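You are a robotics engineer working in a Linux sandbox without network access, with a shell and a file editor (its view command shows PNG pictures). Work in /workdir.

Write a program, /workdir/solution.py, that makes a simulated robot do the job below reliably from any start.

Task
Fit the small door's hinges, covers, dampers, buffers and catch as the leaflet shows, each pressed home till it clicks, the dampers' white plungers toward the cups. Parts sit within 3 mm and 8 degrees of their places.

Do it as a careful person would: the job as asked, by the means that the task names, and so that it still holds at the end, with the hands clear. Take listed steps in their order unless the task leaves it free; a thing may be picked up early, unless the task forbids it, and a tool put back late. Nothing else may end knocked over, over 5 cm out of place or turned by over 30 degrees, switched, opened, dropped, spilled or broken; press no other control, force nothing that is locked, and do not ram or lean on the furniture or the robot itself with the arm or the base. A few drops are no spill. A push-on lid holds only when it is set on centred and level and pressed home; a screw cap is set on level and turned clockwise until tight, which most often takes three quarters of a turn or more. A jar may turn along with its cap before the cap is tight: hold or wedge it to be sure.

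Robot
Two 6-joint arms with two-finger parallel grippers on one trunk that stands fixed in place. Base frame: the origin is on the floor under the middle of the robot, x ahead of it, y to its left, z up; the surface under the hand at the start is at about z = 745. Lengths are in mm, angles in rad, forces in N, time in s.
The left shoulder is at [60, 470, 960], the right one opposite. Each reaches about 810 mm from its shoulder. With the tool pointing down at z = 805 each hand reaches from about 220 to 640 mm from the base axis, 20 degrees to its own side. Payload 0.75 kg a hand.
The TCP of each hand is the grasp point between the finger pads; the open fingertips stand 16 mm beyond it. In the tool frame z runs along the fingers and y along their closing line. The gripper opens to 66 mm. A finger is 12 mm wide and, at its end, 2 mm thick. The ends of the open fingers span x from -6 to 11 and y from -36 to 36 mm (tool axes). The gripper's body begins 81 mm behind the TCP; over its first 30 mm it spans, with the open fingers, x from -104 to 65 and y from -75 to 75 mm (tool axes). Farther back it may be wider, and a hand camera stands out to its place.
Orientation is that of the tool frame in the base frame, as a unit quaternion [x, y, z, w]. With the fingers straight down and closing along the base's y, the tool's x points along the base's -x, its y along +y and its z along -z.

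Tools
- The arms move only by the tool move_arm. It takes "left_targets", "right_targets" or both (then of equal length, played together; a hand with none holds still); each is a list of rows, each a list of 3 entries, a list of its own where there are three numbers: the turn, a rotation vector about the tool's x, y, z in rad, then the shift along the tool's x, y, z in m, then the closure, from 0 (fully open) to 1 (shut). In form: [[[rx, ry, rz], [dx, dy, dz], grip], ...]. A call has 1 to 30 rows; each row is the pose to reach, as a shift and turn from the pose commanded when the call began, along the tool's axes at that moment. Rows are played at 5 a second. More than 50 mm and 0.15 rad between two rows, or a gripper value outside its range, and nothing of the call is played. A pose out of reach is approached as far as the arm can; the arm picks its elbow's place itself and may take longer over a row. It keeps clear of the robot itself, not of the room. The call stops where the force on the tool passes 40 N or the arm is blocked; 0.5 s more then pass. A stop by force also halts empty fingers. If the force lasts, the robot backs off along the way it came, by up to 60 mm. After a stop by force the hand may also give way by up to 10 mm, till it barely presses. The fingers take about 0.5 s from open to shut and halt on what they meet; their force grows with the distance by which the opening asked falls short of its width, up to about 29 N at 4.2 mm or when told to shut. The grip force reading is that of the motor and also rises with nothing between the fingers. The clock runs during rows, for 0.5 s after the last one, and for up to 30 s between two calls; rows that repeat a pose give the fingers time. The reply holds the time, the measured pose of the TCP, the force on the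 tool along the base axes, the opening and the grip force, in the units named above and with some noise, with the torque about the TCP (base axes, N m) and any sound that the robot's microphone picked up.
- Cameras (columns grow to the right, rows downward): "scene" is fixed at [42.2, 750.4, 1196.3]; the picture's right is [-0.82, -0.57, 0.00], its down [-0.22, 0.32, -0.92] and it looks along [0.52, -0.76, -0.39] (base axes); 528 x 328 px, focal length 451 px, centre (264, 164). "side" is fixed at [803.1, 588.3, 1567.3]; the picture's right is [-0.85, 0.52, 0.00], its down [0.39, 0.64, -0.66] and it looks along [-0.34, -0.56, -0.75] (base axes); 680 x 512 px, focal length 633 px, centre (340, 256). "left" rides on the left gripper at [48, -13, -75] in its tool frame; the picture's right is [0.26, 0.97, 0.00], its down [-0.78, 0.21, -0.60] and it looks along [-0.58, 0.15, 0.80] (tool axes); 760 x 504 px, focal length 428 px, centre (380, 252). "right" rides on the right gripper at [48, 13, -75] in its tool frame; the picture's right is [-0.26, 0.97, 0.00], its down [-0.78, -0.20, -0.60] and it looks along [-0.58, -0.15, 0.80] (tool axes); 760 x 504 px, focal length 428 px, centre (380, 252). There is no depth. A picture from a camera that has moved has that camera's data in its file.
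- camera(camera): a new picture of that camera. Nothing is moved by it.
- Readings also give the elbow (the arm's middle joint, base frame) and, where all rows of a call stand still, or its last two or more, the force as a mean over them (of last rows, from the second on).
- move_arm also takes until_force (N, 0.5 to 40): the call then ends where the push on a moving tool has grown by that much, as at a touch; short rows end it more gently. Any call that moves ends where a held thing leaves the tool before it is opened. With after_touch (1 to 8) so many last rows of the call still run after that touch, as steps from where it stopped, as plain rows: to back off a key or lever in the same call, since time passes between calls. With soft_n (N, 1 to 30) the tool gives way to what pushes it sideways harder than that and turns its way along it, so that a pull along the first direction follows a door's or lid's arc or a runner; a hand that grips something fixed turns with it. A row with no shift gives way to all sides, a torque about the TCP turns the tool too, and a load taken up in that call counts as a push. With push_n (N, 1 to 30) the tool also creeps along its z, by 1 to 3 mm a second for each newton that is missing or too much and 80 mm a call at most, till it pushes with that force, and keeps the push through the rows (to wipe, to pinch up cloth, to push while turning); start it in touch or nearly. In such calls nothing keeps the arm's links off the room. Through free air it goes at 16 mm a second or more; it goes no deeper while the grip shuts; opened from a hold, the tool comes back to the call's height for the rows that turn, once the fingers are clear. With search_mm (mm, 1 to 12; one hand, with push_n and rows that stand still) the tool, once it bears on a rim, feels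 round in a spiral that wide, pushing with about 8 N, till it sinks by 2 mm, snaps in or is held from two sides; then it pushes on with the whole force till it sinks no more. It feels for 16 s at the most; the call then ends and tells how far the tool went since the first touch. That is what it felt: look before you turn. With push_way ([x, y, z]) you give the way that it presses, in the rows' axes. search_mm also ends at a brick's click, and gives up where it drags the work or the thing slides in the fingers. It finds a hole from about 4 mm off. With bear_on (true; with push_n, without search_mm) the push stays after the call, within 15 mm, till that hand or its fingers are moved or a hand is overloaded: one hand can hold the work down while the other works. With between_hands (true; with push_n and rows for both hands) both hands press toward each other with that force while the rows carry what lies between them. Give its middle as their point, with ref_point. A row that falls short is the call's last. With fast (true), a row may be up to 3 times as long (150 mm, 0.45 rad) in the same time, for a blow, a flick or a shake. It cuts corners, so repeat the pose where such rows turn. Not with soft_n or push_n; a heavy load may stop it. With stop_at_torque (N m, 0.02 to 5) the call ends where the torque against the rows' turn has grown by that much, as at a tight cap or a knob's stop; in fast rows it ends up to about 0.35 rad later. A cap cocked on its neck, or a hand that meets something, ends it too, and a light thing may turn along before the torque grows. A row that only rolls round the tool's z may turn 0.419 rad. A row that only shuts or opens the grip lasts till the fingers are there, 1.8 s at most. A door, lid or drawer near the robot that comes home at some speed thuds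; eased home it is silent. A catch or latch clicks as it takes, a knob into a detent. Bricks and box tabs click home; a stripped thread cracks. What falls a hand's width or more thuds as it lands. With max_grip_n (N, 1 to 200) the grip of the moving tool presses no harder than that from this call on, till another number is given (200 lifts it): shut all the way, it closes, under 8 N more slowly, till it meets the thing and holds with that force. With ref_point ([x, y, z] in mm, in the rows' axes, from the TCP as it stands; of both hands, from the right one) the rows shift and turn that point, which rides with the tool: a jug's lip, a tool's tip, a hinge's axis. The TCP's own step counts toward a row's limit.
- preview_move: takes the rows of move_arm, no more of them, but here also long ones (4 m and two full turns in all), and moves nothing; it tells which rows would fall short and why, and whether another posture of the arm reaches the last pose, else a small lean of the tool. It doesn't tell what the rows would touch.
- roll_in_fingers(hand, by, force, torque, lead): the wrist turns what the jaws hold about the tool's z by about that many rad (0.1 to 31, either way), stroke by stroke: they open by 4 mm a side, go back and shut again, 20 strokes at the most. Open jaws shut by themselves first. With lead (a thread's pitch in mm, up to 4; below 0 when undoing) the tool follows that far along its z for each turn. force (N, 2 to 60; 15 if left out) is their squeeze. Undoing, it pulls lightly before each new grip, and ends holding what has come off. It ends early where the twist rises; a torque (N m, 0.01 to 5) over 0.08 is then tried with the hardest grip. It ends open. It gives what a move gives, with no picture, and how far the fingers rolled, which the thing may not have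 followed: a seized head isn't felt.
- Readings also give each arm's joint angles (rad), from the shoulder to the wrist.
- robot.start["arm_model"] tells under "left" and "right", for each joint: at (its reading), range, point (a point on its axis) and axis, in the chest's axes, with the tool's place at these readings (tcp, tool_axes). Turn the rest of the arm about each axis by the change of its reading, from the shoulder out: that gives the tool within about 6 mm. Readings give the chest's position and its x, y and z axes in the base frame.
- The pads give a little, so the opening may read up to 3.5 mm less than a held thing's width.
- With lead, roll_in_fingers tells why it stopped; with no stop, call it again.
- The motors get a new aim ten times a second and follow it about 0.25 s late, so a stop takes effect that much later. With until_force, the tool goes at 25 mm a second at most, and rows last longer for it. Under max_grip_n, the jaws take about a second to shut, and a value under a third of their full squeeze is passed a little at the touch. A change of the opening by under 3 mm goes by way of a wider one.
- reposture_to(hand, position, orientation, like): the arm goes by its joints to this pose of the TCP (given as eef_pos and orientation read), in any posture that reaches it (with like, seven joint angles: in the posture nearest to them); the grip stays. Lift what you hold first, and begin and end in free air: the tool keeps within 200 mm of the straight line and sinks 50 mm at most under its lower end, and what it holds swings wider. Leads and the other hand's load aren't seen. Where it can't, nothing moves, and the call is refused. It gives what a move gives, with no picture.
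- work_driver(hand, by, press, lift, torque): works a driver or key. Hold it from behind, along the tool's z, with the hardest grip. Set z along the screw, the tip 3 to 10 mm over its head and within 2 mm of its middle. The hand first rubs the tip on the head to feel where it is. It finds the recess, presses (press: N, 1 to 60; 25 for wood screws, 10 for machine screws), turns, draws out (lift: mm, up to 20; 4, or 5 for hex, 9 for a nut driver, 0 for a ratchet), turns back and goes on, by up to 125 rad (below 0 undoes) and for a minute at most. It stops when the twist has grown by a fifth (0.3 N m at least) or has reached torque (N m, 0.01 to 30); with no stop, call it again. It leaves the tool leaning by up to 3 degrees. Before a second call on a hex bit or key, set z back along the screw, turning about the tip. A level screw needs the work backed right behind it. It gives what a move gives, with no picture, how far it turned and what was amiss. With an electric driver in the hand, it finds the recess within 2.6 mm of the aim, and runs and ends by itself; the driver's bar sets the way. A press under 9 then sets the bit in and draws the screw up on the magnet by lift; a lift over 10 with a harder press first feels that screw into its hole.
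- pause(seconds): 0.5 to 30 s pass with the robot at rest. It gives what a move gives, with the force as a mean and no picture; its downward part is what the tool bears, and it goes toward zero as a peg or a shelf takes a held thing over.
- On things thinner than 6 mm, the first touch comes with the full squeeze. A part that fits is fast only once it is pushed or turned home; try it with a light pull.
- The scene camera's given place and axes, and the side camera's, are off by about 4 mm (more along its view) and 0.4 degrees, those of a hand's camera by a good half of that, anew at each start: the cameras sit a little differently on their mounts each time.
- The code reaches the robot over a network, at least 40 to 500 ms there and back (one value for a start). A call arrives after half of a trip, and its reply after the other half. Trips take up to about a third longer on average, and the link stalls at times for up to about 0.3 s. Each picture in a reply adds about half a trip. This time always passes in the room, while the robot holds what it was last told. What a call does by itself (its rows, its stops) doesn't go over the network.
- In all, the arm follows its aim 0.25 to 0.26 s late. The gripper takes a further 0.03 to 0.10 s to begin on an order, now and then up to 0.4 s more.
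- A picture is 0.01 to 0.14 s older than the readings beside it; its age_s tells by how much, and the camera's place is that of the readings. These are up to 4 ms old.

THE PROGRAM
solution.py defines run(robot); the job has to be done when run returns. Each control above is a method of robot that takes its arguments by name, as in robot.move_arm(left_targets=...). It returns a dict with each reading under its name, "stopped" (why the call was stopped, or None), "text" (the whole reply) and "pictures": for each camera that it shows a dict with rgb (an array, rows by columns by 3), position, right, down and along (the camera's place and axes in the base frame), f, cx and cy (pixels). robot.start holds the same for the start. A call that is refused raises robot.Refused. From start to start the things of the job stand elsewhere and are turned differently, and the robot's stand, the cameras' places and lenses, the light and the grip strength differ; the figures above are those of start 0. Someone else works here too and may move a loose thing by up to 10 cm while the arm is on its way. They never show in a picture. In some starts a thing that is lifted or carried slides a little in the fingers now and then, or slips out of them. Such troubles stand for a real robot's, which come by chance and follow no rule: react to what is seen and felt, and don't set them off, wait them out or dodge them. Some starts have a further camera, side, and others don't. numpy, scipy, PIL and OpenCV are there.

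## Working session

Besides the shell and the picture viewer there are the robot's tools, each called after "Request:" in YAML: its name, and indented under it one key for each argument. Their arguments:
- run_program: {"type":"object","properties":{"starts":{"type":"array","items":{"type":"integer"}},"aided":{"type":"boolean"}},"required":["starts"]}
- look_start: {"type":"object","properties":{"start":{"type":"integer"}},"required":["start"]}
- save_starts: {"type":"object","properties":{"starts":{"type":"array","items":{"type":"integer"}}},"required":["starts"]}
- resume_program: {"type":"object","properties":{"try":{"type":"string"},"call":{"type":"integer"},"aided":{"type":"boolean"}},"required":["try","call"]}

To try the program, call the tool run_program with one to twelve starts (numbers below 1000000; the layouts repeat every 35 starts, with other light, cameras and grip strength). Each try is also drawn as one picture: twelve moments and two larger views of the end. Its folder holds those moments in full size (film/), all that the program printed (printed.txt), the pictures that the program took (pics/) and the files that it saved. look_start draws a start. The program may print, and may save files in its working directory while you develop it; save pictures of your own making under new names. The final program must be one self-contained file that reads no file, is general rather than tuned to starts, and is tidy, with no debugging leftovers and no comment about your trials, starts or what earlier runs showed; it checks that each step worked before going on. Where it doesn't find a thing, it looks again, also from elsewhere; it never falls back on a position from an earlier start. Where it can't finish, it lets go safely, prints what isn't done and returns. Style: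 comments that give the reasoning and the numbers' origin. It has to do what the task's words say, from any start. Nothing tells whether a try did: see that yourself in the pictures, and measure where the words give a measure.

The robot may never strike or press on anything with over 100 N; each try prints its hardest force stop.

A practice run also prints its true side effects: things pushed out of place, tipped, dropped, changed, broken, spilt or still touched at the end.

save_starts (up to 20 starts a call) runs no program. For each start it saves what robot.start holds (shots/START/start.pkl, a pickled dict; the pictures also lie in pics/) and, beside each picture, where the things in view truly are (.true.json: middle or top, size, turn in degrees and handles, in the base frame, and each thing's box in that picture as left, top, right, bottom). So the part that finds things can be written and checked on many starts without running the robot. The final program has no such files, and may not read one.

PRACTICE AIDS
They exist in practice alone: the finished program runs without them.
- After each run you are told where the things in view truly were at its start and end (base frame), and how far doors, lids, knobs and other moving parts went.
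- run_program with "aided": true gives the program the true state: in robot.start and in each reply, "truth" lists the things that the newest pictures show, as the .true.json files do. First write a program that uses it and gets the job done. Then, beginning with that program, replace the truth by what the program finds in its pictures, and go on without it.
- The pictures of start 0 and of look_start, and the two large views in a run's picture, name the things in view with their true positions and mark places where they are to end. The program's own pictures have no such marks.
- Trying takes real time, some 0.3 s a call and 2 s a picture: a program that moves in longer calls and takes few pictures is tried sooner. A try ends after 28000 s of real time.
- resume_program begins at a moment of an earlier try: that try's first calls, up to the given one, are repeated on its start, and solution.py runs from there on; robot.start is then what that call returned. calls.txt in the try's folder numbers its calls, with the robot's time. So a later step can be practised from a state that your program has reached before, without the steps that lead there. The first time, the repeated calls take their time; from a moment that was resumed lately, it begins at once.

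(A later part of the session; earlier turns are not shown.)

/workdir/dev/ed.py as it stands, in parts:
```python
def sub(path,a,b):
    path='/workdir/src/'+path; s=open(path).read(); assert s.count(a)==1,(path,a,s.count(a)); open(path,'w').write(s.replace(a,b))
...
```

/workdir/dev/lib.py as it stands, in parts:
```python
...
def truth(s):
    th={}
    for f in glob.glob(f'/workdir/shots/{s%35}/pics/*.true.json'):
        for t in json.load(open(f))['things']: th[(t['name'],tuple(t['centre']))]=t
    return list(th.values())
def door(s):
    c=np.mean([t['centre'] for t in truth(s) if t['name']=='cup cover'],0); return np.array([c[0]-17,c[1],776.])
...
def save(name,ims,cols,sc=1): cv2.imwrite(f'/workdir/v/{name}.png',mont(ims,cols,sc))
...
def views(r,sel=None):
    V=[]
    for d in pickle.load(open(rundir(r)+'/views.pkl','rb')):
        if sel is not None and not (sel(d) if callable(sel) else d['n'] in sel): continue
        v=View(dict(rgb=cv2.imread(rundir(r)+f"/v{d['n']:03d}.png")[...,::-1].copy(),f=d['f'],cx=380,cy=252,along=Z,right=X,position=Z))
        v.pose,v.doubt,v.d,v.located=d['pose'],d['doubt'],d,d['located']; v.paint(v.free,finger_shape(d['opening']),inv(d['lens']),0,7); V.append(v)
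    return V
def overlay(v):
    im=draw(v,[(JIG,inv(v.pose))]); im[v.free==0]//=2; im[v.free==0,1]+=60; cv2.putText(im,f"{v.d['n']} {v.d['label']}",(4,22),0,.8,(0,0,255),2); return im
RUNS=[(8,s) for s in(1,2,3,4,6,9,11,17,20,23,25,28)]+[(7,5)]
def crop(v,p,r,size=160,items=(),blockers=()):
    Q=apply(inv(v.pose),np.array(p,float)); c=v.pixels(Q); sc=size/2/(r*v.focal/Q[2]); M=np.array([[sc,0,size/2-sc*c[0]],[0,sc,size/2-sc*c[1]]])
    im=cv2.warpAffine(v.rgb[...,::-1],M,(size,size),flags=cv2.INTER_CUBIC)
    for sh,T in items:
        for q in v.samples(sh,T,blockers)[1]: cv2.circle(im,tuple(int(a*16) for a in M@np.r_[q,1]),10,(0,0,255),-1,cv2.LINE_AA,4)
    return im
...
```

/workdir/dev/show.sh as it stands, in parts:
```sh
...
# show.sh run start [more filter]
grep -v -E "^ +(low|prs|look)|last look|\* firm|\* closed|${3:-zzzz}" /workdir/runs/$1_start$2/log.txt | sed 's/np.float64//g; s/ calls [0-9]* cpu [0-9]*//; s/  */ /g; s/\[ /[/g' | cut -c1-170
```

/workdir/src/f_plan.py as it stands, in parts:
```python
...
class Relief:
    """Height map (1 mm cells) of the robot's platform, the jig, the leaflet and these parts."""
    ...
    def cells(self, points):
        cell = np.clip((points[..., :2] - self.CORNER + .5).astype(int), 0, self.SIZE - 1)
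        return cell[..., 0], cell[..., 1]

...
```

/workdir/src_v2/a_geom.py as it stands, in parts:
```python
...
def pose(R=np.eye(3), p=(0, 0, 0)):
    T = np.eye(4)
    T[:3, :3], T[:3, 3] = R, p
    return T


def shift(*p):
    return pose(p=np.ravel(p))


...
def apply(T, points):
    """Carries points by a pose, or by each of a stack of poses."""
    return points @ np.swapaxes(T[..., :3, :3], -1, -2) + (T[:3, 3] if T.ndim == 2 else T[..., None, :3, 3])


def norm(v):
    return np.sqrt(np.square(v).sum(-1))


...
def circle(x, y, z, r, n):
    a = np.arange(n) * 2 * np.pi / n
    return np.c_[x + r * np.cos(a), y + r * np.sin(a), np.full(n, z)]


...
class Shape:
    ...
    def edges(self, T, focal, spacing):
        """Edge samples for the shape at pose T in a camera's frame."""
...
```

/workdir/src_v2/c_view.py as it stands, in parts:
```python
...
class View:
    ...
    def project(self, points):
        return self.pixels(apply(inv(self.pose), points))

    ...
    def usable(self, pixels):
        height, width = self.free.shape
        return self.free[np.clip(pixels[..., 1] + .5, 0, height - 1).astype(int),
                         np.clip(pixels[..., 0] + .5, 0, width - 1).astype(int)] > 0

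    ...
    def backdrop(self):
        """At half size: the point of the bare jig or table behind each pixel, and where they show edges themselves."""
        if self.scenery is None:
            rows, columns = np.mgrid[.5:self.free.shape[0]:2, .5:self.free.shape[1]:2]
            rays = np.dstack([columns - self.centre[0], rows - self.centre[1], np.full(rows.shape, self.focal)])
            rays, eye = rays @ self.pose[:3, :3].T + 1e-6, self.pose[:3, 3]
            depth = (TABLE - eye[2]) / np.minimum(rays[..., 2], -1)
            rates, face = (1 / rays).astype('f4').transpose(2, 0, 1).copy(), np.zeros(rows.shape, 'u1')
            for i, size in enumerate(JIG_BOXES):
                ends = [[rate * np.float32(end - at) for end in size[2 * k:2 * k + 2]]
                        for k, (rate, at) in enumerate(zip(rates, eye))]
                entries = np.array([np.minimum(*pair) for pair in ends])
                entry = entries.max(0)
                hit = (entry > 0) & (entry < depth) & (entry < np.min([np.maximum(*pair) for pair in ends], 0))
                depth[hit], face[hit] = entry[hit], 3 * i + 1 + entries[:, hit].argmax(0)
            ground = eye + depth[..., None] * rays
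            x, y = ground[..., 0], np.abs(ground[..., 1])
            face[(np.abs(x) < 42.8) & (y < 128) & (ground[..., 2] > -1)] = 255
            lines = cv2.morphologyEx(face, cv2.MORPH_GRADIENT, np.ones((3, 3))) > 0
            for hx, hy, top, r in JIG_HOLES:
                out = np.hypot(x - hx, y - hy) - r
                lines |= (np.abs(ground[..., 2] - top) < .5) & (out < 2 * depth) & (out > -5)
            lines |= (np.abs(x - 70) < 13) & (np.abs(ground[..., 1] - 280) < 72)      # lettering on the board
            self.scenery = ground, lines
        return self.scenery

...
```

```bash
cd /workdir; awk '/== right hinge 0/,/== left cover 0/' runs/020_start4/log.txt | sed 's/np.float64//g;s/  */ /g;s/\[ /[/g' | cut -c1-150 | tail -14;  awk '/== right cover 0/,/== right cover 2/' runs/020_start4/log.txt | sed 's/np.float64//g;s/  */ /g;s/\[ /[/g' | cut -c1-150 | sed -n '22,200p' | grep -v look | head -100
```

```text
 low 5.8 [-0.34 -0.34] [0.1 -0.1 -0. ] F [0. -1.2 1.1] u [2 18 3 2 -3 -1]
 low 3.9 [0.22 -0.2 ] [0. 0.1 0.1] F [0.8 -1.3 2.1] u [2 21 6 2 -3 -1]
 low 3.5 [0.22 -0.13] [-0.1 0.1 0.1] F [0.2 -2.1 1.7] u [2 22 5 1 -3 -2]
 low 3.4 [0.42 -0.13] [-0.1 0.1 0.1] F [-1. -2.4 1.5] u [2 22 6 1 -3 -2]
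 low 0.7 [-0.16 -0.06] [-0. -0. -0.] F [0. -0.7 0.7] u [2 19 6 2 -3 0]
 low 0.2 [-0.34 -0.06] [-0. -0.1 -0. ] F [-2.4 -2.7 2.2] u [2 19 6 1 -3 0]
 prs 1.5 sank 0.57 F [-2. -3.2 3.9] at [-72.76 -109.95 1.34] 17.1
 >> ['heard: snap']
 prs 3.0 sank 1.03 F [-3.1 -3.2 6.3] at [-72.82 -110.25 0.31] 17.1
 * inserted hinge 0 True {'snap'} [-0.32 -0.25 0.11] deg [-0. 0.1 0. ]
 look 28 right hinge 0 right 144 0.9 res [-0.01 -0.02 0.02] [0.05 0.14 -0. ]
 look 29 right hinge 0 left 234 0.92 res [-0. 0. 0.02] [0.05 -0. 0.03]
 * RESULT hinge True {'snap'} [0.69 0.75] [-0.51 -0.23 -0.03] deg [-1.1 0.1 0.1]
== left cover 0 calls 129 cpu 23
 low -0.2 [-1. 0.3] [-0.1 -0.2 -0.5] F [-2. -1. 0.9] u [-2 21 6 -3 3 -2]
 low -0.4 [-1.34 0.31] [-0. -0.3 -0.5] F [-1.5 -0.5 -0.8] u [0 -1 2 0 -3 -2]
 low 0.8 [0.45 0.5 ] [-0.1 -0. -0.4] F [-1.9 -0.4 -0.4] u [-2 -1 -6 -2 -3 2]
 low 0.6 [0.92 0.11] [-0.1 0. 0.1] F [0.8 -0.2 0.3] u [-1 18 4 -3 0 2]
 low -0.8 [-0.33 -0.32] [0. -0.1 0.1] F [1. -0.6 0.7] u [2 20 6 -1 3 1]
 * closed 16.2 16.8 [-0.41 -0.58 1.12] deg [0.1 -0. 0.2]
 low 36.4 [0.51 0.83] [-0.2 -0.1 0.3] F [-1.3 -1.1 -0.9] u [1 1 1 0 2 0]
 low 33.0 [2.44 1.05] [-0.2 0.4 0.1] F [0.6 1.1 2. ] u [1 19 6 -3 -3 -2]
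 low 24.4 [-0.02 -0.22] [0.2 -0.2 -0.1] F [-1.7 -2.1 1.2] u [2 22 6 -3 -3 2]
 low 21.2 [0.08 -0.09] [0.1 -0.1 0. ] F [1.3 0.5 1.3] u [2 22 6 -3 -3 2]
 low 15.0 [0.27 0.24] [0.1 -0.1 0. ] F [1.7 0.2 1.2] u [2 22 6 -2 -3 2]
 low 8.4 [-0.38 0.05] [0.2 -0.2 0. ] F [0.7 0. 1. ] u [1 22 6 -2 -3 2]
 low 4.7 [-0.57 0.21] [0. 0. 0.3] F [1.8 0.6 0.8] u [-2 22 6 -2 -3 2]
 low 3.0 [-1. -0.21] [0.1 -0.1 0.3] F [-1.1 0. 0. ] u [-2 22 4 -2 -3 -2]
 low 2.1 [-0.78 -0.38] [0. -0.2 -0.1] F [0.1 -0.5 1.7] u [-2 22 4 -3 -3 -2]
 low -0.7 [-0.41 0.29] [-0.2 0. -0.3] F [0.4 0.6 0.1] u [-2 22 6 -3 -3 2]
 * hold cover [0.98 0.7 ] [89. 25.] [-0.27 0.57 0.75] deg [0.3 -0.4 0.1] [0.24 0.32 0.31] 16.2
 * firm [0.97 0.66] [-0.19 0.32 0.54] deg [0.5 -0.1 0.1]
 low 5.8 [-0.82 0. ] [0.3 -0.2 -0.4] F [-0.7 -0.3 -0.8] u [0 0 -1 0 -2 -1]
 low 5.9 [-0.35 0.55] [0.1 -0. 0. ] F [-2.5 -1.5 0.1] u [-2 20 6 2 -3 2]
 low 5.7 [-0.2 0.66] [0.1 0.1 0. ] F [-0.4 -0.8 1.4] u [-2 22 5 3 -3 0]
 low 4.0 [0.2 0.56] [0.1 0.1 0. ] F [-0.3 -0.7 1.2] u [-2 22 6 3 -3 -2]
 low 1.9 [-0.16 0.47] [0.1 -0. 0. ] F [-0.9 -1.1 1. ] u [-2 20 6 1 -3 -2]
 low 1.7 [-0.16 0.47] [0.1 -0. 0. ] F [-1.6 -1. 0.7] u [-2 20 6 2 -3 -2]
 low 1.3 [0.09 0.62] [-0. 0.1 0. ] F [-1.5 0.7 0.6] u [-2 22 6 2 -3 -2]
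 low -0.2 [-1.27 -0.4 ] [0. -0.4 0.2] F [-2.9 -2. 0.2] u [-1 18 6 3 3 -2]
 low -0.4 [0.26 0.13] [-0. 0.1 -0.1] F [0.3 1.4 2.9] u [1 21 6 -3 -3 0]
 low 2.1 [0.26 0.13] [-0. 0.1 -0.1] F [0.3 1.4 2.9] u [1 21 6 -3 -3 0]
 low 2.0 [0.21 0.23] [-0. -0. -0.1] F [-2.5 -2.3 2.9] u [1 20 -6 0 3 2]
 low 1.4 [0.38 0.13] [-0. 0.1 0. ] F [0.5 1.1 10.3] u [1 22 2 2 1 0]
 prs 1.5 sank 0.00 F [0.7 1.6 9.6] at [-59.95 -109.87 3.49] 16.2
 prs 3.0 sank 0.00 F [-1. -0.3 10.9] at [-59.99 -109.97 3.49] 16.2
 prs 4.5 sank 0.13 F [1.3 1.4 13.7] at [-59.87 -109.85 3.36] 16.2
 * inserted cover 0 True set() [-0.43 -0.15 1.36] deg [-0.1 0.2 -0.2]
 * hold cover [0.95 0.71] [90. 28.] [0.09 0.15 0.47] deg [1. -0.4 -0.6] [0.23 0.32 0.31] 16.2
 low 6.4 [-1.7 -1.95] [1.2 -0.6 0.8] F [-2.9 -2.6 -1.1] u [0 1 1 0 -5 0]
 low 5.6 [1.5 -0.02] [0.4 -0. 0.3] F [3. 2.3 0.1] u [-1 3 6 3 -3 -2]
 low 4.2 [1.17 0.56] [0.2 -0.1 0.3] F [1.5 1.5 1.5] u [-2 19 6 3 -3 -2]
 low 1.7 [-0.22 0.84] [-0.1 -0.6 0.1] F [0.2 -0.4 1. ] u [2 20 6 3 -3 -2]
 low 1.1 [0.09 0.01] [0.4 -0.2 0.4] F [-2.2 -1.5 1.2] u [1 18 6 -3 -3 2]
 low 0.4 [-0.17 0.13] [0.3 -0.3 0.5] F [1.9 0.3 0.9] u [-2 19 6 3 -3 -2]
 low 2.9 [-0.17 0.13] [0.3 -0.3 0.5] F [1.9 0.3 0.9] u [-2 19 6 3 -3 -2]
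 low 2.0 [0.64 0.41] [0.1 -0.2 -0.1] F [1. 0.9 3.5] u [-2 21 5 1 0 4]
 low 1.8 [0.6 0.26] [0.2 -0.2 -0.1] F [1.5 1.4 6.8] u [2 19 8 -1 1 6]
 prs 1.5 sank 0.00 F [-0.8 0.3 7. ] at [-59.76 -109.83 3.78] 16.2
 prs 3.0 sank 0.00 F [0.8 1.5 11.5] at [-59.86 -110.03 3.78] 16.2
 prs 4.5 sank 0.20 F [2.4 1.9 12.1] at [-59.96 -110.13 3.58] 16.2
 * inserted cover 1 True set() [-0.34 0.13 1.58] deg [0.2 -0.2 0.1]
 * hold cover [0.97 0.65] [91. 27.] [0.08 0.03 0.36] deg [0.8 0.1 -0.3] [0.24 0.33 0.31] 16.2
 low 8.2 [-0.94 -0.85] [0.8 0.1 0.1] F [-2.7 -2. 0.5] u [0 1 1 0 -4 1]
 low 3.2 [-0.04 -0.5 ] [0.3 -0.3 0.1] F [-4. -2.8 0.1] u [-2 22 -6 3 -3 -2]
 low 0.9 [-0.13 -0.37] [0.3 -0.4 0.1] F [-1.6 -0.1 0.3] u [-2 20 5 2 -3 0]
 low -0.0 [-0.69 -0.71] [0.4 -0.5 0.1] F [-3.5 -1.8 0.9] u [2 18 6 -2 -3 2]
 low -0.1 [-0.22 -0.33] [0.5 -0.3 0.1] F [-0.6 1.3 1. ] u [0 17 6 -3 -3 2]
 low 2.4 [-0.22 -0.33] [0.5 -0.3 0.1] F [-0.6 1.3 1. ] u [0 17 6 -3 -3 2]
 low 2.0 [0.15 0.24] [0.3 -0. 0.3] F [-1.7 -1. 6.6] u [-3 21 4 4 -1 1]
 prs 1.5 sank 0.10 F [-0.5 0.5 7.2] at [-59.98 -109.75 3.92] 16.2
 prs 3.0 sank 0.06 F [0.1 -0.4 8.9] at [-59.95 -109.61 3.85] 16.2
 prs 4.5 sank 0.26 F [1. 0.9 15. ] at [-59.4 -109.37 3.59] 16.2
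 * inserted cover 2 True set() [-0.9 -0.63 1.59] deg [-0.1 0.1 -0.5]
 * RESULT cover False set() [0.96 0.72] [0.4 -0.94 2. ] deg [1.5 -1.4 -2.9]
== right cover 1 calls 362 cpu 36
 * poke right 0.0 [3.6 -0. 15. ] 0.03995286031298953
 low 37.8 [-0.33 -0.48] [-0.1 0.3 -0.2] F [0.8 0.6 -0.5] u [0 0 0 0 0 0]
 low 33.8 [0.23 -0.33] [-0.3 0.2 -0.1] F [-0.8 1. 1.4] u [-1 22 6 3 -3 2]
 low 28.6 [0.5 -0.44] [-0.2 0.1 -0.1] F [0.1 0.7 1.3] u [2 22 6 -3 -3 2]
 low 22.3 [1.31 -0.05] [-0.1 0.2 -0.1] F [1.2 1.4 1.3] u [2 22 6 -1 -3 2]
 low 16.8 [-0.3 -1.03] [-0.1 0.2 -0.1] F [1.3 -0.5 1.2] u [2 22 6 2 -3 2]
 low 10.7 [-0.4 0.09] [-0.1 0.2 0. ] F [1.5 0.7 1.1] u [1 22 6 3 -3 2]
 low 5.4 [-0.94 -0.43] [0.1 0. 0.3] F [0.2 0.3 1.4] u [-2 22 6 3 -3 2]
 low 2.2 [-0.08 0.01] [-0.1 0.3 -0.1] F [1.4 0.4 0.6] u [-2 22 6 3 -3 -2]
 low 1.7 [-0.06 -0.06] [-0.2 0.4 -0.1] F [-0.9 0. 0.3] u [-2 22 3 3 -3 -1]
 low 0.8 [-0.73 -0.97] [-0.2 0.1 0. ] F [-3.3 -2.5 0.8] u [-1 22 -6 2 0 -1]
 low 1.0 [0.76 -0.82] [-0. 0.1 -0.1] F [-3.9 -2.9 0.5] u [2 17 -6 0 3 2]
 low 1.1 [0.77 -0.61] [-0. 0.1 0. ] F [-2.6 -2.4 1.1] u [2 17 -5 3 3 0]
 low 1.1 [0.46 -0.31] [-0. 0.1 -0.1] F [-0.2 -0.6 0.5] u [2 17 -6 3 3 1]
 low -0.1 [-0.42 0.52] [-0.1 0.2 0. ] F [1.2 0.3 1.3] u [1 19 6 2 -3 2]
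 low 2.9 [-0.42 0.52] [-0.1 0.2 0. ] F [1.2 0.3 1.3] u [1 19 6 2 -3 2]
 low 2.1 [-0.72 0.32] [-0.1 0.2 -0.1] F [0.7 0.1 0.9] u [-2 21 4 2 -2 2]
 low 1.9 [-0.54 0.44] [-0.2 0.1 -0.1] F [1. 0.2 1.2] u [-2 21 6 0 -3 2]
 low 1.5 [-0.2 0.54] [-0.2 0.2 -0.1] F [-0.3 -0.6 3.5] u [-3 23 4 -2 -1 1]
 low 1.3 [0.1 0.56] [-0.3 0.2 0.2] F [-0.7 0.1 3.9] u [-3 23 7 -4 -4 -1]
 low 1.1 [0.34 0.47] [-0.3 0.3 0.2] F [-0.1 0.2 4.3] u [-3 25 4 -4 -1 -2]
 prs 1.5 sank 0.20 F [-1.7 -0.5 5.9] at [-59.91 -108.35 9.5 ] 0.0
 prs 3.0 sank 0.52 F [-1.2 -1.1 10.5] at [-58.97 -109.9 8.98] 0.0
 prs 4.5 sank 0.11 F [-1.1 -0.8 14.4] at [-58.55 -109.71 8.88] 0.0
 prs 6.0 sank 0.20 F [-1. -0.3 14.9] at [-58.15 -109.41 8.68] 0.0
 prs 7.5 sank 0.00 F [-1.5 -0.5 15.9] at [-58.15 -109.28 8.7 ] 0.0
 prs 9.0 sank 0.09 F [0. 0. 19.4] at [-57.8 -109.27 8.61] 0.0
 prs 10.5 sank 0.00 F [0. -0.4 20.6] at [-57.6 -109.13 8.62] 0.0
 * poked set() [2.96 -0.22 -0.97] [0.0, -0.44, 20.63]
 * located cover 0.85 [107. 85. 83.] [0.9 2.8] [-60.01 -109.59 4.1 ] deg [-0.2 0.7 -5.3]
 * RESULT cover False set() [] [0.29 0.41 2.1 ] deg [-0.2 0.7 -5.3]
== right cover 2 calls 399 cpu 37
```

```bash
cd /workdir; awk '/== right cover 7/,/== left damper 0/' runs/020_start4/log.txt | sed 's/np.float64//g;s/  */ /g;s/\[ /[/g' | cut -c1-150 | grep -v "look" | tail -22; for s in 0 2 3 4 5 6 7 8 12 19 28 34; do grep -h -E "inserted cover|RESULT cover" runs/020_start$s/log.txt | sed 's/np.float64//g;s/  */ /g;s/\[ /[/g' | awk -v s=$s '/snap/{print s, $0}' | cut -c1-110; done | grep inserted
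```

```text
 low 5.8 [0.33 0.51] [0.4 -0.3 -0.5] F [0. -0.2 -0.6] u [0 0 2 -4 -1 2]
 low 1.6 [-0.54 2.03] [-0.2 -0.2 -0.2] F [2.8 2. 0.1] u [-2 22 6 3 -3 2]
 low 2.0 [-0.62 0.43] [0.1 -0.1 -0.1] F [-1.7 0. -0.2] u [-2 22 4 -3 1 2]
 low 2.2 [-0.88 0.1 ] [0.2 -0.2 -0. ] F [-2.8 -1.8 -0.3] u [-2 22 5 -3 -3 1]
 low 1.8 [0.55 -0.68] [0.1 -0.1 0.2] F [1.5 0.4 0.7] u [0 20 6 -3 -3 2]
 low 1.8 [0.45 -0.78] [0.1 -0.1 0.2] F [-3.8 -3. 1.3] u [2 21 5 2 -2 -2]
 low 1.8 [-0.15 0.29] [-0.1 -0.4 0.1] F [-1.9 -1.2 0.4] u [2 20 6 3 -3 -2]
 low 1.9 [0.84 -0.78] [0.1 0. 0.1] F [-1.8 -2.1 0.2] u [2 22 6 -3 -3 2]
 low 1.5 [0.57 -1.01] [0.2 -0. 0.2] F [2.3 2.3 0.9] u [2 20 6 3 1 1]
 low 1.3 [0.12 0.12] [0.1 -0.1 0.1] F [-1. -1.6 0.6] u [2 19 6 2 -3 -2]
 low 1.2 [-0.16 0.33] [0.1 -0.1 0.2] F [-1.7 -1.7 0.6] u [2 20 6 2 -3 2]
 low 1.1 [0.34 0.53] [0.1 0. -0.1] F [0. -0.3 0.9] u [-2 22 5 0 -3 -2]
 low 0.1 [0.14 0.68] [-0.1 0. -0.1] F [-1.3 -0.5 0.7] u [-2 22 6 0 -3 -2]
 low 0.6 [-0.76 -0.34] [0.4 -0.4 -0.2] F [-3.4 -1.9 0.1] u [-2 19 -6 -1 3 1]
 low 0.4 [-0.3 -0.07] [0.1 -0.3 -0.2] F [1.3 0.3 1.1] u [-2 20 2 0 -3 2]
 low 2.9 [-0.3 -0.07] [0.1 -0.3 -0.2] F [1.3 0.3 1.1] u [-2 20 2 0 -3 2]
 low 2.3 [-0.3 -0.27] [0.1 -0.3 -0.2] F [0.5 0.5 1.5] u [2 22 4 -3 -3 2]
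 >> ['heard: snap']
 low 1.3 [-0.22 -0.39] [0.2 -0.2 0.1] F [-1.8 -1.6 3.9] u [3 21 6 -2 -5 0]
 * inserted cover 0 True {'snap'} [0.21 0.38 1.26] deg [0.2 -0.2 -0.1]
 * RESULT cover True {'snap'} [0.96 0.9 ] [-0.1 -0.4 0.51] deg [-0.1 0.1 -0.1]
== left damper 0 calls 710 cpu 46
0  * inserted cover 0 True {'snap'} [-0.03 0.28 0.64] deg [-0.1 -0.5 -0.3]
0  * inserted cover 0 True {'snap'} [-0.07 -0.02 0.74] deg [0.1 -0.2 -0.1]
2  * inserted cover 0 True {'snap'} [0.55 -0.32 0.32] deg [0.1 0.2 0.3]
3  * inserted cover 0 True {'snap'} [-1.32 0.34 0.78] deg [0.3 0.3 0.3]
3  * inserted cover 0 True {'snap'} [-0.67 -0.98 0.66] deg [-0.2 0.1 -0.3]
4  * inserted cover 0 True {'snap'} [0.46 0.12 0.49] deg [0.1 0.2 -0.2]
4  * inserted cover 0 True {'snap'} [0.21 0.38 1.26] deg [0.2 -0.2 -0.1]
6  * inserted cover 0 True {'snap'} [0.26 -0.05 1.08] deg [0.1 -0.1 0.2]
7  * inserted cover 0 True {'snap'} [-0.23 -0.11 1.75] deg [-0.1 -0.2 0.3]
7  * inserted cover 0 True {'snap'} [0.26 0.12 0.83] deg [0. 0. 0.2]
8  * inserted cover 0 True {'snap'} [0.12 -0.33 1.75] deg [0. -0. 0.5]
8  * inserted cover 0 True {'snap'} [-0.3 0.42 0.57] deg [-0.5 0. 0.3]
12  * inserted cover 0 True {'snap'} [-0.13 -0.37 0.7 ] deg [-0.2 -0.2 0.1]
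12  * inserted cover 0 True {'snap'} [0.1 -0.43 -0.16] deg [0. -0.1 -0.2]
19  * inserted cover 0 True {'snap'} [0.12 0.06 0.26] deg [0.1 -0.1 0.2]
19  * inserted cover 0 True {'snap'} [-0.19 -0.27 0.64] deg [-0.2 -0.4 0.2]
19  * inserted cover 0 True {'snap'} [0. -0.28 -0.25] deg [0.2 -0.1 -0.2]
28  * inserted cover 0 True {'snap'} [-0.08 -0.16 0.44] deg [0.2 -0.2 -0.2]
34  * inserted cover 0 True {'snap'} [-0.76 0.38 0.83] deg [0.1 0.2 -0. ]
34  * inserted cover 0 True {'snap'} [0.09 -0.53 -0.06] deg [0.2 -0.1 -0.1]
```

```bash
cd /workdir/dev; cat > t1.py <<'E'
from lib import *
V=views((20,4),lambda d:d['label'] in('right cover 0','right cover 1','right cover 2'))
ims=[]
for v in V:
    p=np.array([-62,-110,3.])
    if v.usable(v.project(p)) and norm(v.pose[:3,3]-p)<260:
        im=crop(v,p,45,320); cv2.putText(im,f"{v.d['n']} {v.d['label']}",(4,14),0,.5,(0,0,255),1); ims.append(im)
print(len(ims)); save('a',ims[-12:],4)
E
python3 t1.py
```

```text
12
```

View /workdir/v/a.png

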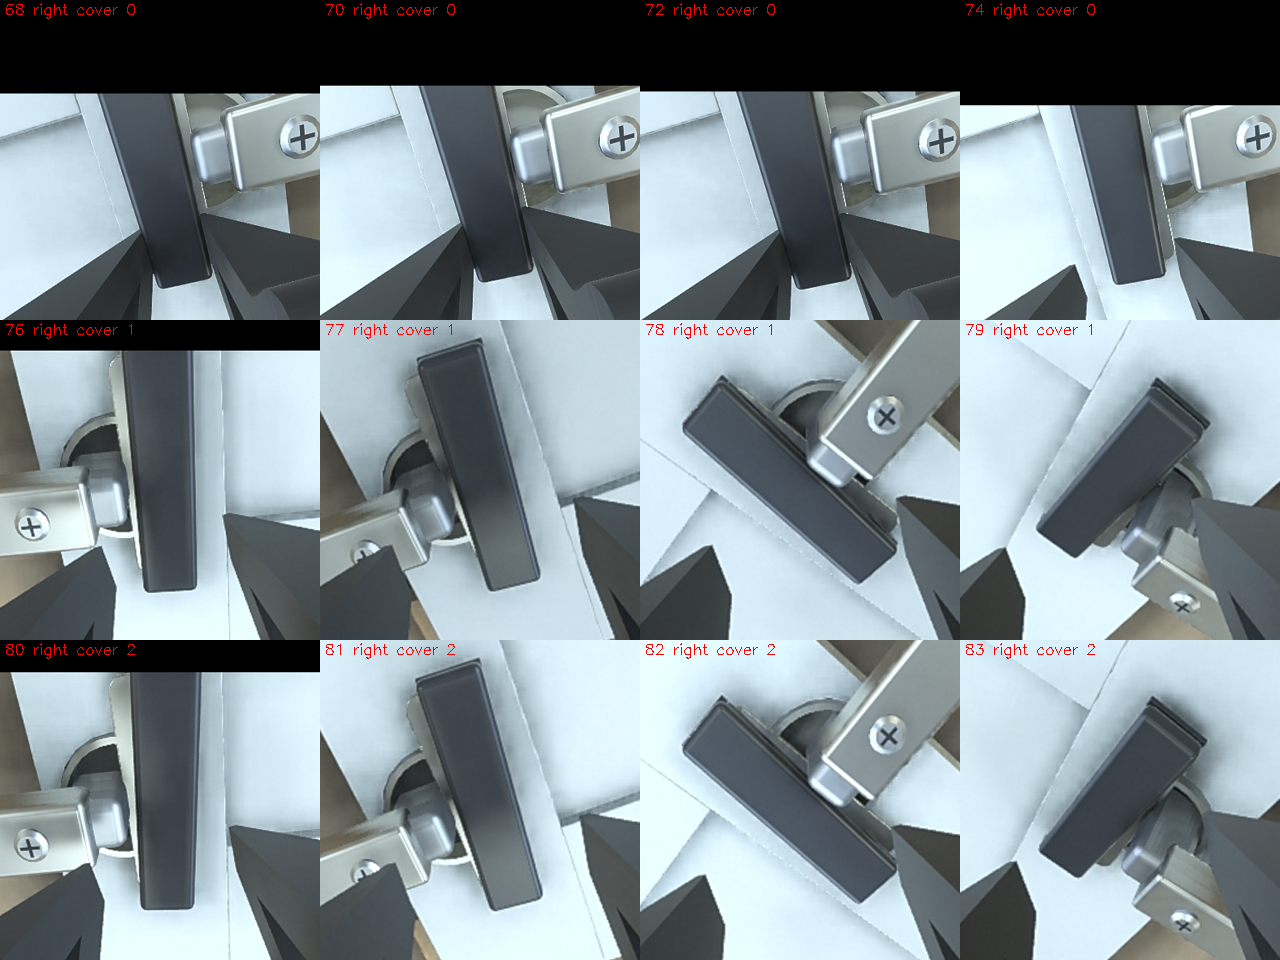

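```bash
cd /workdir/dev; cat > t1.py <<'E'
from lib import *
V=views((20,28),range(67,78))
ims=[]
for v in V:
    T=[T for k,T in v.d['parts'] if k=='damper']
    T=max(T,key=lambda T:T[1,3]) if v.d['n']<71 else None
    if T is None:
        tool,op,hold=v.d['tools']['left']; T=tool@hold
    p=apply(T,DAMPER.middle)
    im=crop(v,p,45,320,[(DAMPER.shape,inv(v.pose)@T)] if v.d['n'] in(69,70,71) else []); cv2.putText(im,f"{v.d['n']} {v.d['label']}",(4,14),0,.5,(0,0,255),1); ims.append(im)
print(len(ims)); save('a',ims[:8],4)
E
python3 t1.py
```

```text
11
```

View /workdir/v/a.png

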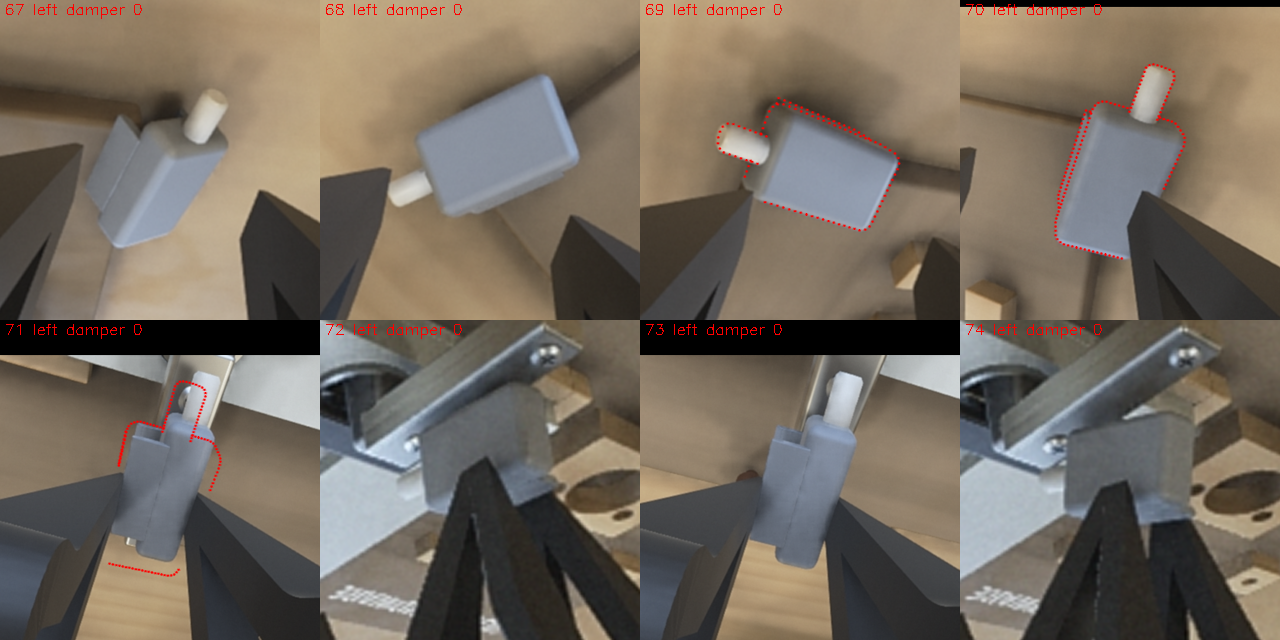

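```bash
cd /workdir/dev
cat > t1.py <<'E'
from lib import *
ims=[]
for r,n in (((20,0),2),((20,2),3),((20,3),8),((20,4),4),((20,5),9),((20,6),11),((20,7),5),((20,8),10),((20,12),7),((20,19),2),((20,34),3),((8,23),6)):
    v=views(r,[n])[0]; im=v.rgb[...,::-1].copy(); cv2.putText(im,f"{r} {n} {v.d['label']}",(4,22),0,.8,(0,0,255),2); ims.append(im)
save('a',ims,3,.62)
E
python3 t1.py; ls ../runs
```

```text
003_start30
004_start0
005_start0
006_start0
007_start5
008_start1
008_start11
008_start17
008_start2
008_start20
008_start23
008_start25
008_start28
008_start3
008_start4
008_start6
008_start9
009_start29
009_start7
010_start7
011_start7
012_start1
012_start29
012_start7
013_start29
013_start7
014_start29
014_start7
015_start29
015_start7
016_start29
016_start7
017_start29
017_start7
018_start19
018_start29
018_start34
018_start7
019_start19
019_start7
020_start0
020_start12
020_start19
020_start2
020_start28
020_start3
020_start34
020_start4
020_start5
020_start6
020_start7
020_start8
```

View /workdir/v/a.png

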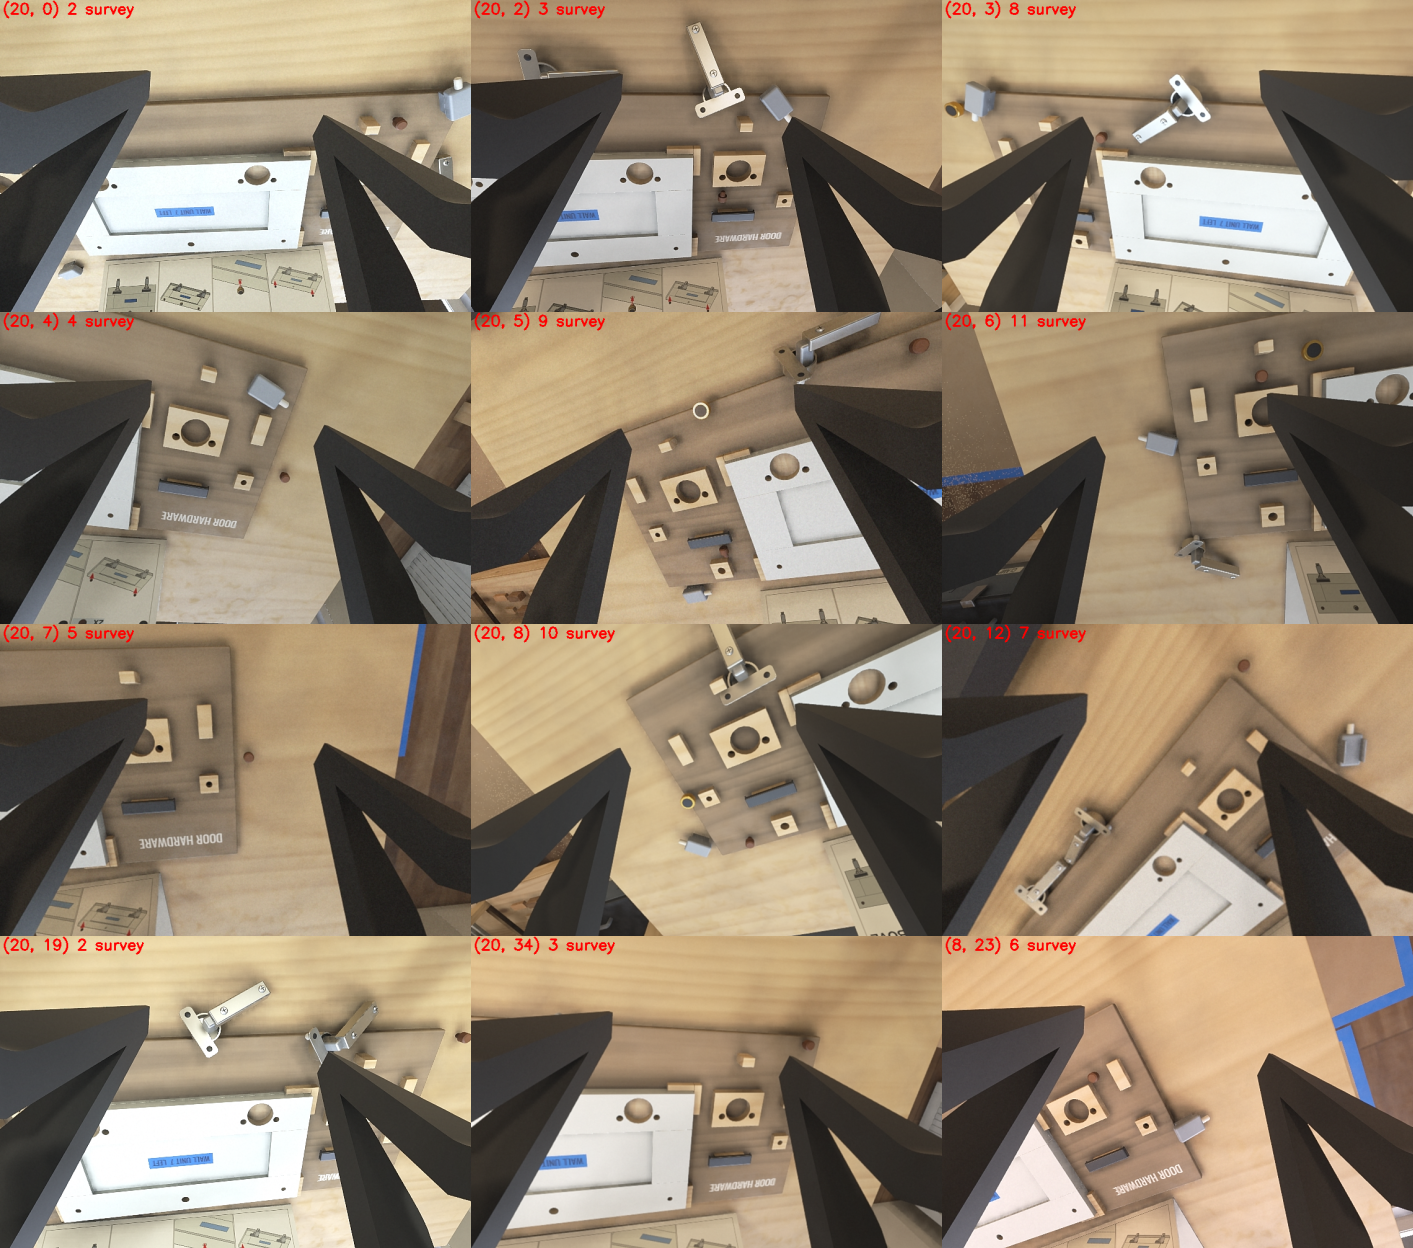

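```bash
cd /workdir/dev; cat ed.py; python3 - <<'E'
from ed import *
sub('c_view.py','''        """At half size: the point of the bare jig or table behind each pixel, and where they show edges themselves."""''','''        """At half size: which face of the bare jig or table lies behind each pixel, and where they show edges."""''')
sub('c_view.py','self.scenery = ground, lines','self.scenery = face, lines')
E
grep -n "backdrop" ../src/*; cat > t2.py <<'E'
from lib import *
def oddness(view):
    face,lines=view.backdrop()
    colour=np.log(cv2.resize(view.image,face.shape[::-1],interpolation=cv2.INTER_AREA)+15)
    free=cv2.resize(view.free.astype('f4'),face.shape[::-1])>.99
    plain=free&~lines
    for k in np.unique(face[plain]):
        colour[face==k]-=np.median(colour[plain&(face==k)],0)
    colour[~plain]=0
    colour-=(cv2.medianBlur(np.clip(colour*100+128,0,255).astype('u1'),41)-128.)/100
    grey=colour.mean(2)
    odd=np.hypot(norm(colour-grey[...,None])/.1,grey/.35)
    return np.minimum(odd,2)*plain,plain
def pooled(V):
    x,y=np.mgrid[-320:260:3,-640:641:3].astype(float)
    rel=Relief(shift(1000,0,0),shift(1000,0,0),[]); out=[]
    G=np.dstack([x,y,0*x]); G[...,2]=rel.widened[0][rel.cells(G)]+7
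    S=[];W=[]
    for v in V:
        odd,plain=oddness(v); px=(v.project(G)/2-.25).astype('f4')
        w=cv2.remap(cv2.GaussianBlur(plain.astype('f4'),(0,0),1.5),px,None,cv2.INTER_LINEAR)
        s=cv2.remap(cv2.GaussianBlur(odd.astype('f4'),(0,0),1.5),px,None,cv2.INTER_LINEAR)
        w*= (s*0+1); S.append(s/np.maximum(w,.3)); W.append(w*(360/norm(G-v.pose[:3,3]))**2*(w>.3))
    S,W=np.array(S),np.array(W)
    m=np.exp((W*np.log(S+.2)).sum(0)/(W.sum(0)+.4)+np.log(.3)*.4/(W.sum(0)+.4))-.2
    return m,(W>.2).sum(0)
if __name__=='__main__':
    ims=[]
    for s in (0,2,5,6,8,28):
        V=views((20,s),lambda d:d['label']=='survey'); t=time.time(); m,n=pooled(V); print(len(V),time.time()-t)
        im=np.dstack([np.clip(m*200,0,255)]*3); im[n<2,0]=90; im=cv2.resize(im.astype('u1'),None,fx=1.6,fy=1.6)
        for t in truth(s):
            p=np.array(t['centre'])-door(s)
            if 'size' in t and max(t['size'])<120: cv2.circle(im,(int((p[1]+640)/3*1.6),int((p[0]+320)/3*1.6)),14,(0,0,255),1)
        ims.append(im)
    save('a',ims,2)
E
OMP_NUM_THREADS=1 python3 t2.py
```

```text
def sub(path,a,b):
    path='/workdir/src/'+path; s=open(path).read(); assert s.count(a)==1,(path,a,s.count(a)); open(path,'w').write(s.replace(a,b))
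def between(path,a,b,new):
    path='/workdir/src/'+path; s=open(path).read(); i=s.index(a); j=s.index(b,i) if b else len(s); open(path,'w').write(s[:i]+new+s[j:])
../src/c_view.py:117:    def backdrop(self):
../src/e_parts.py:56:    lines = view.crop(view.backdrop()[1].astype('f4'), point, 4 * cells, mm / 4)[0]
12 0.47429895401000977
12 0.45968103408813477
12 0.45738887786865234
12 0.4477558135986328
12 0.46312856674194336
12 0.4738492965698242
```

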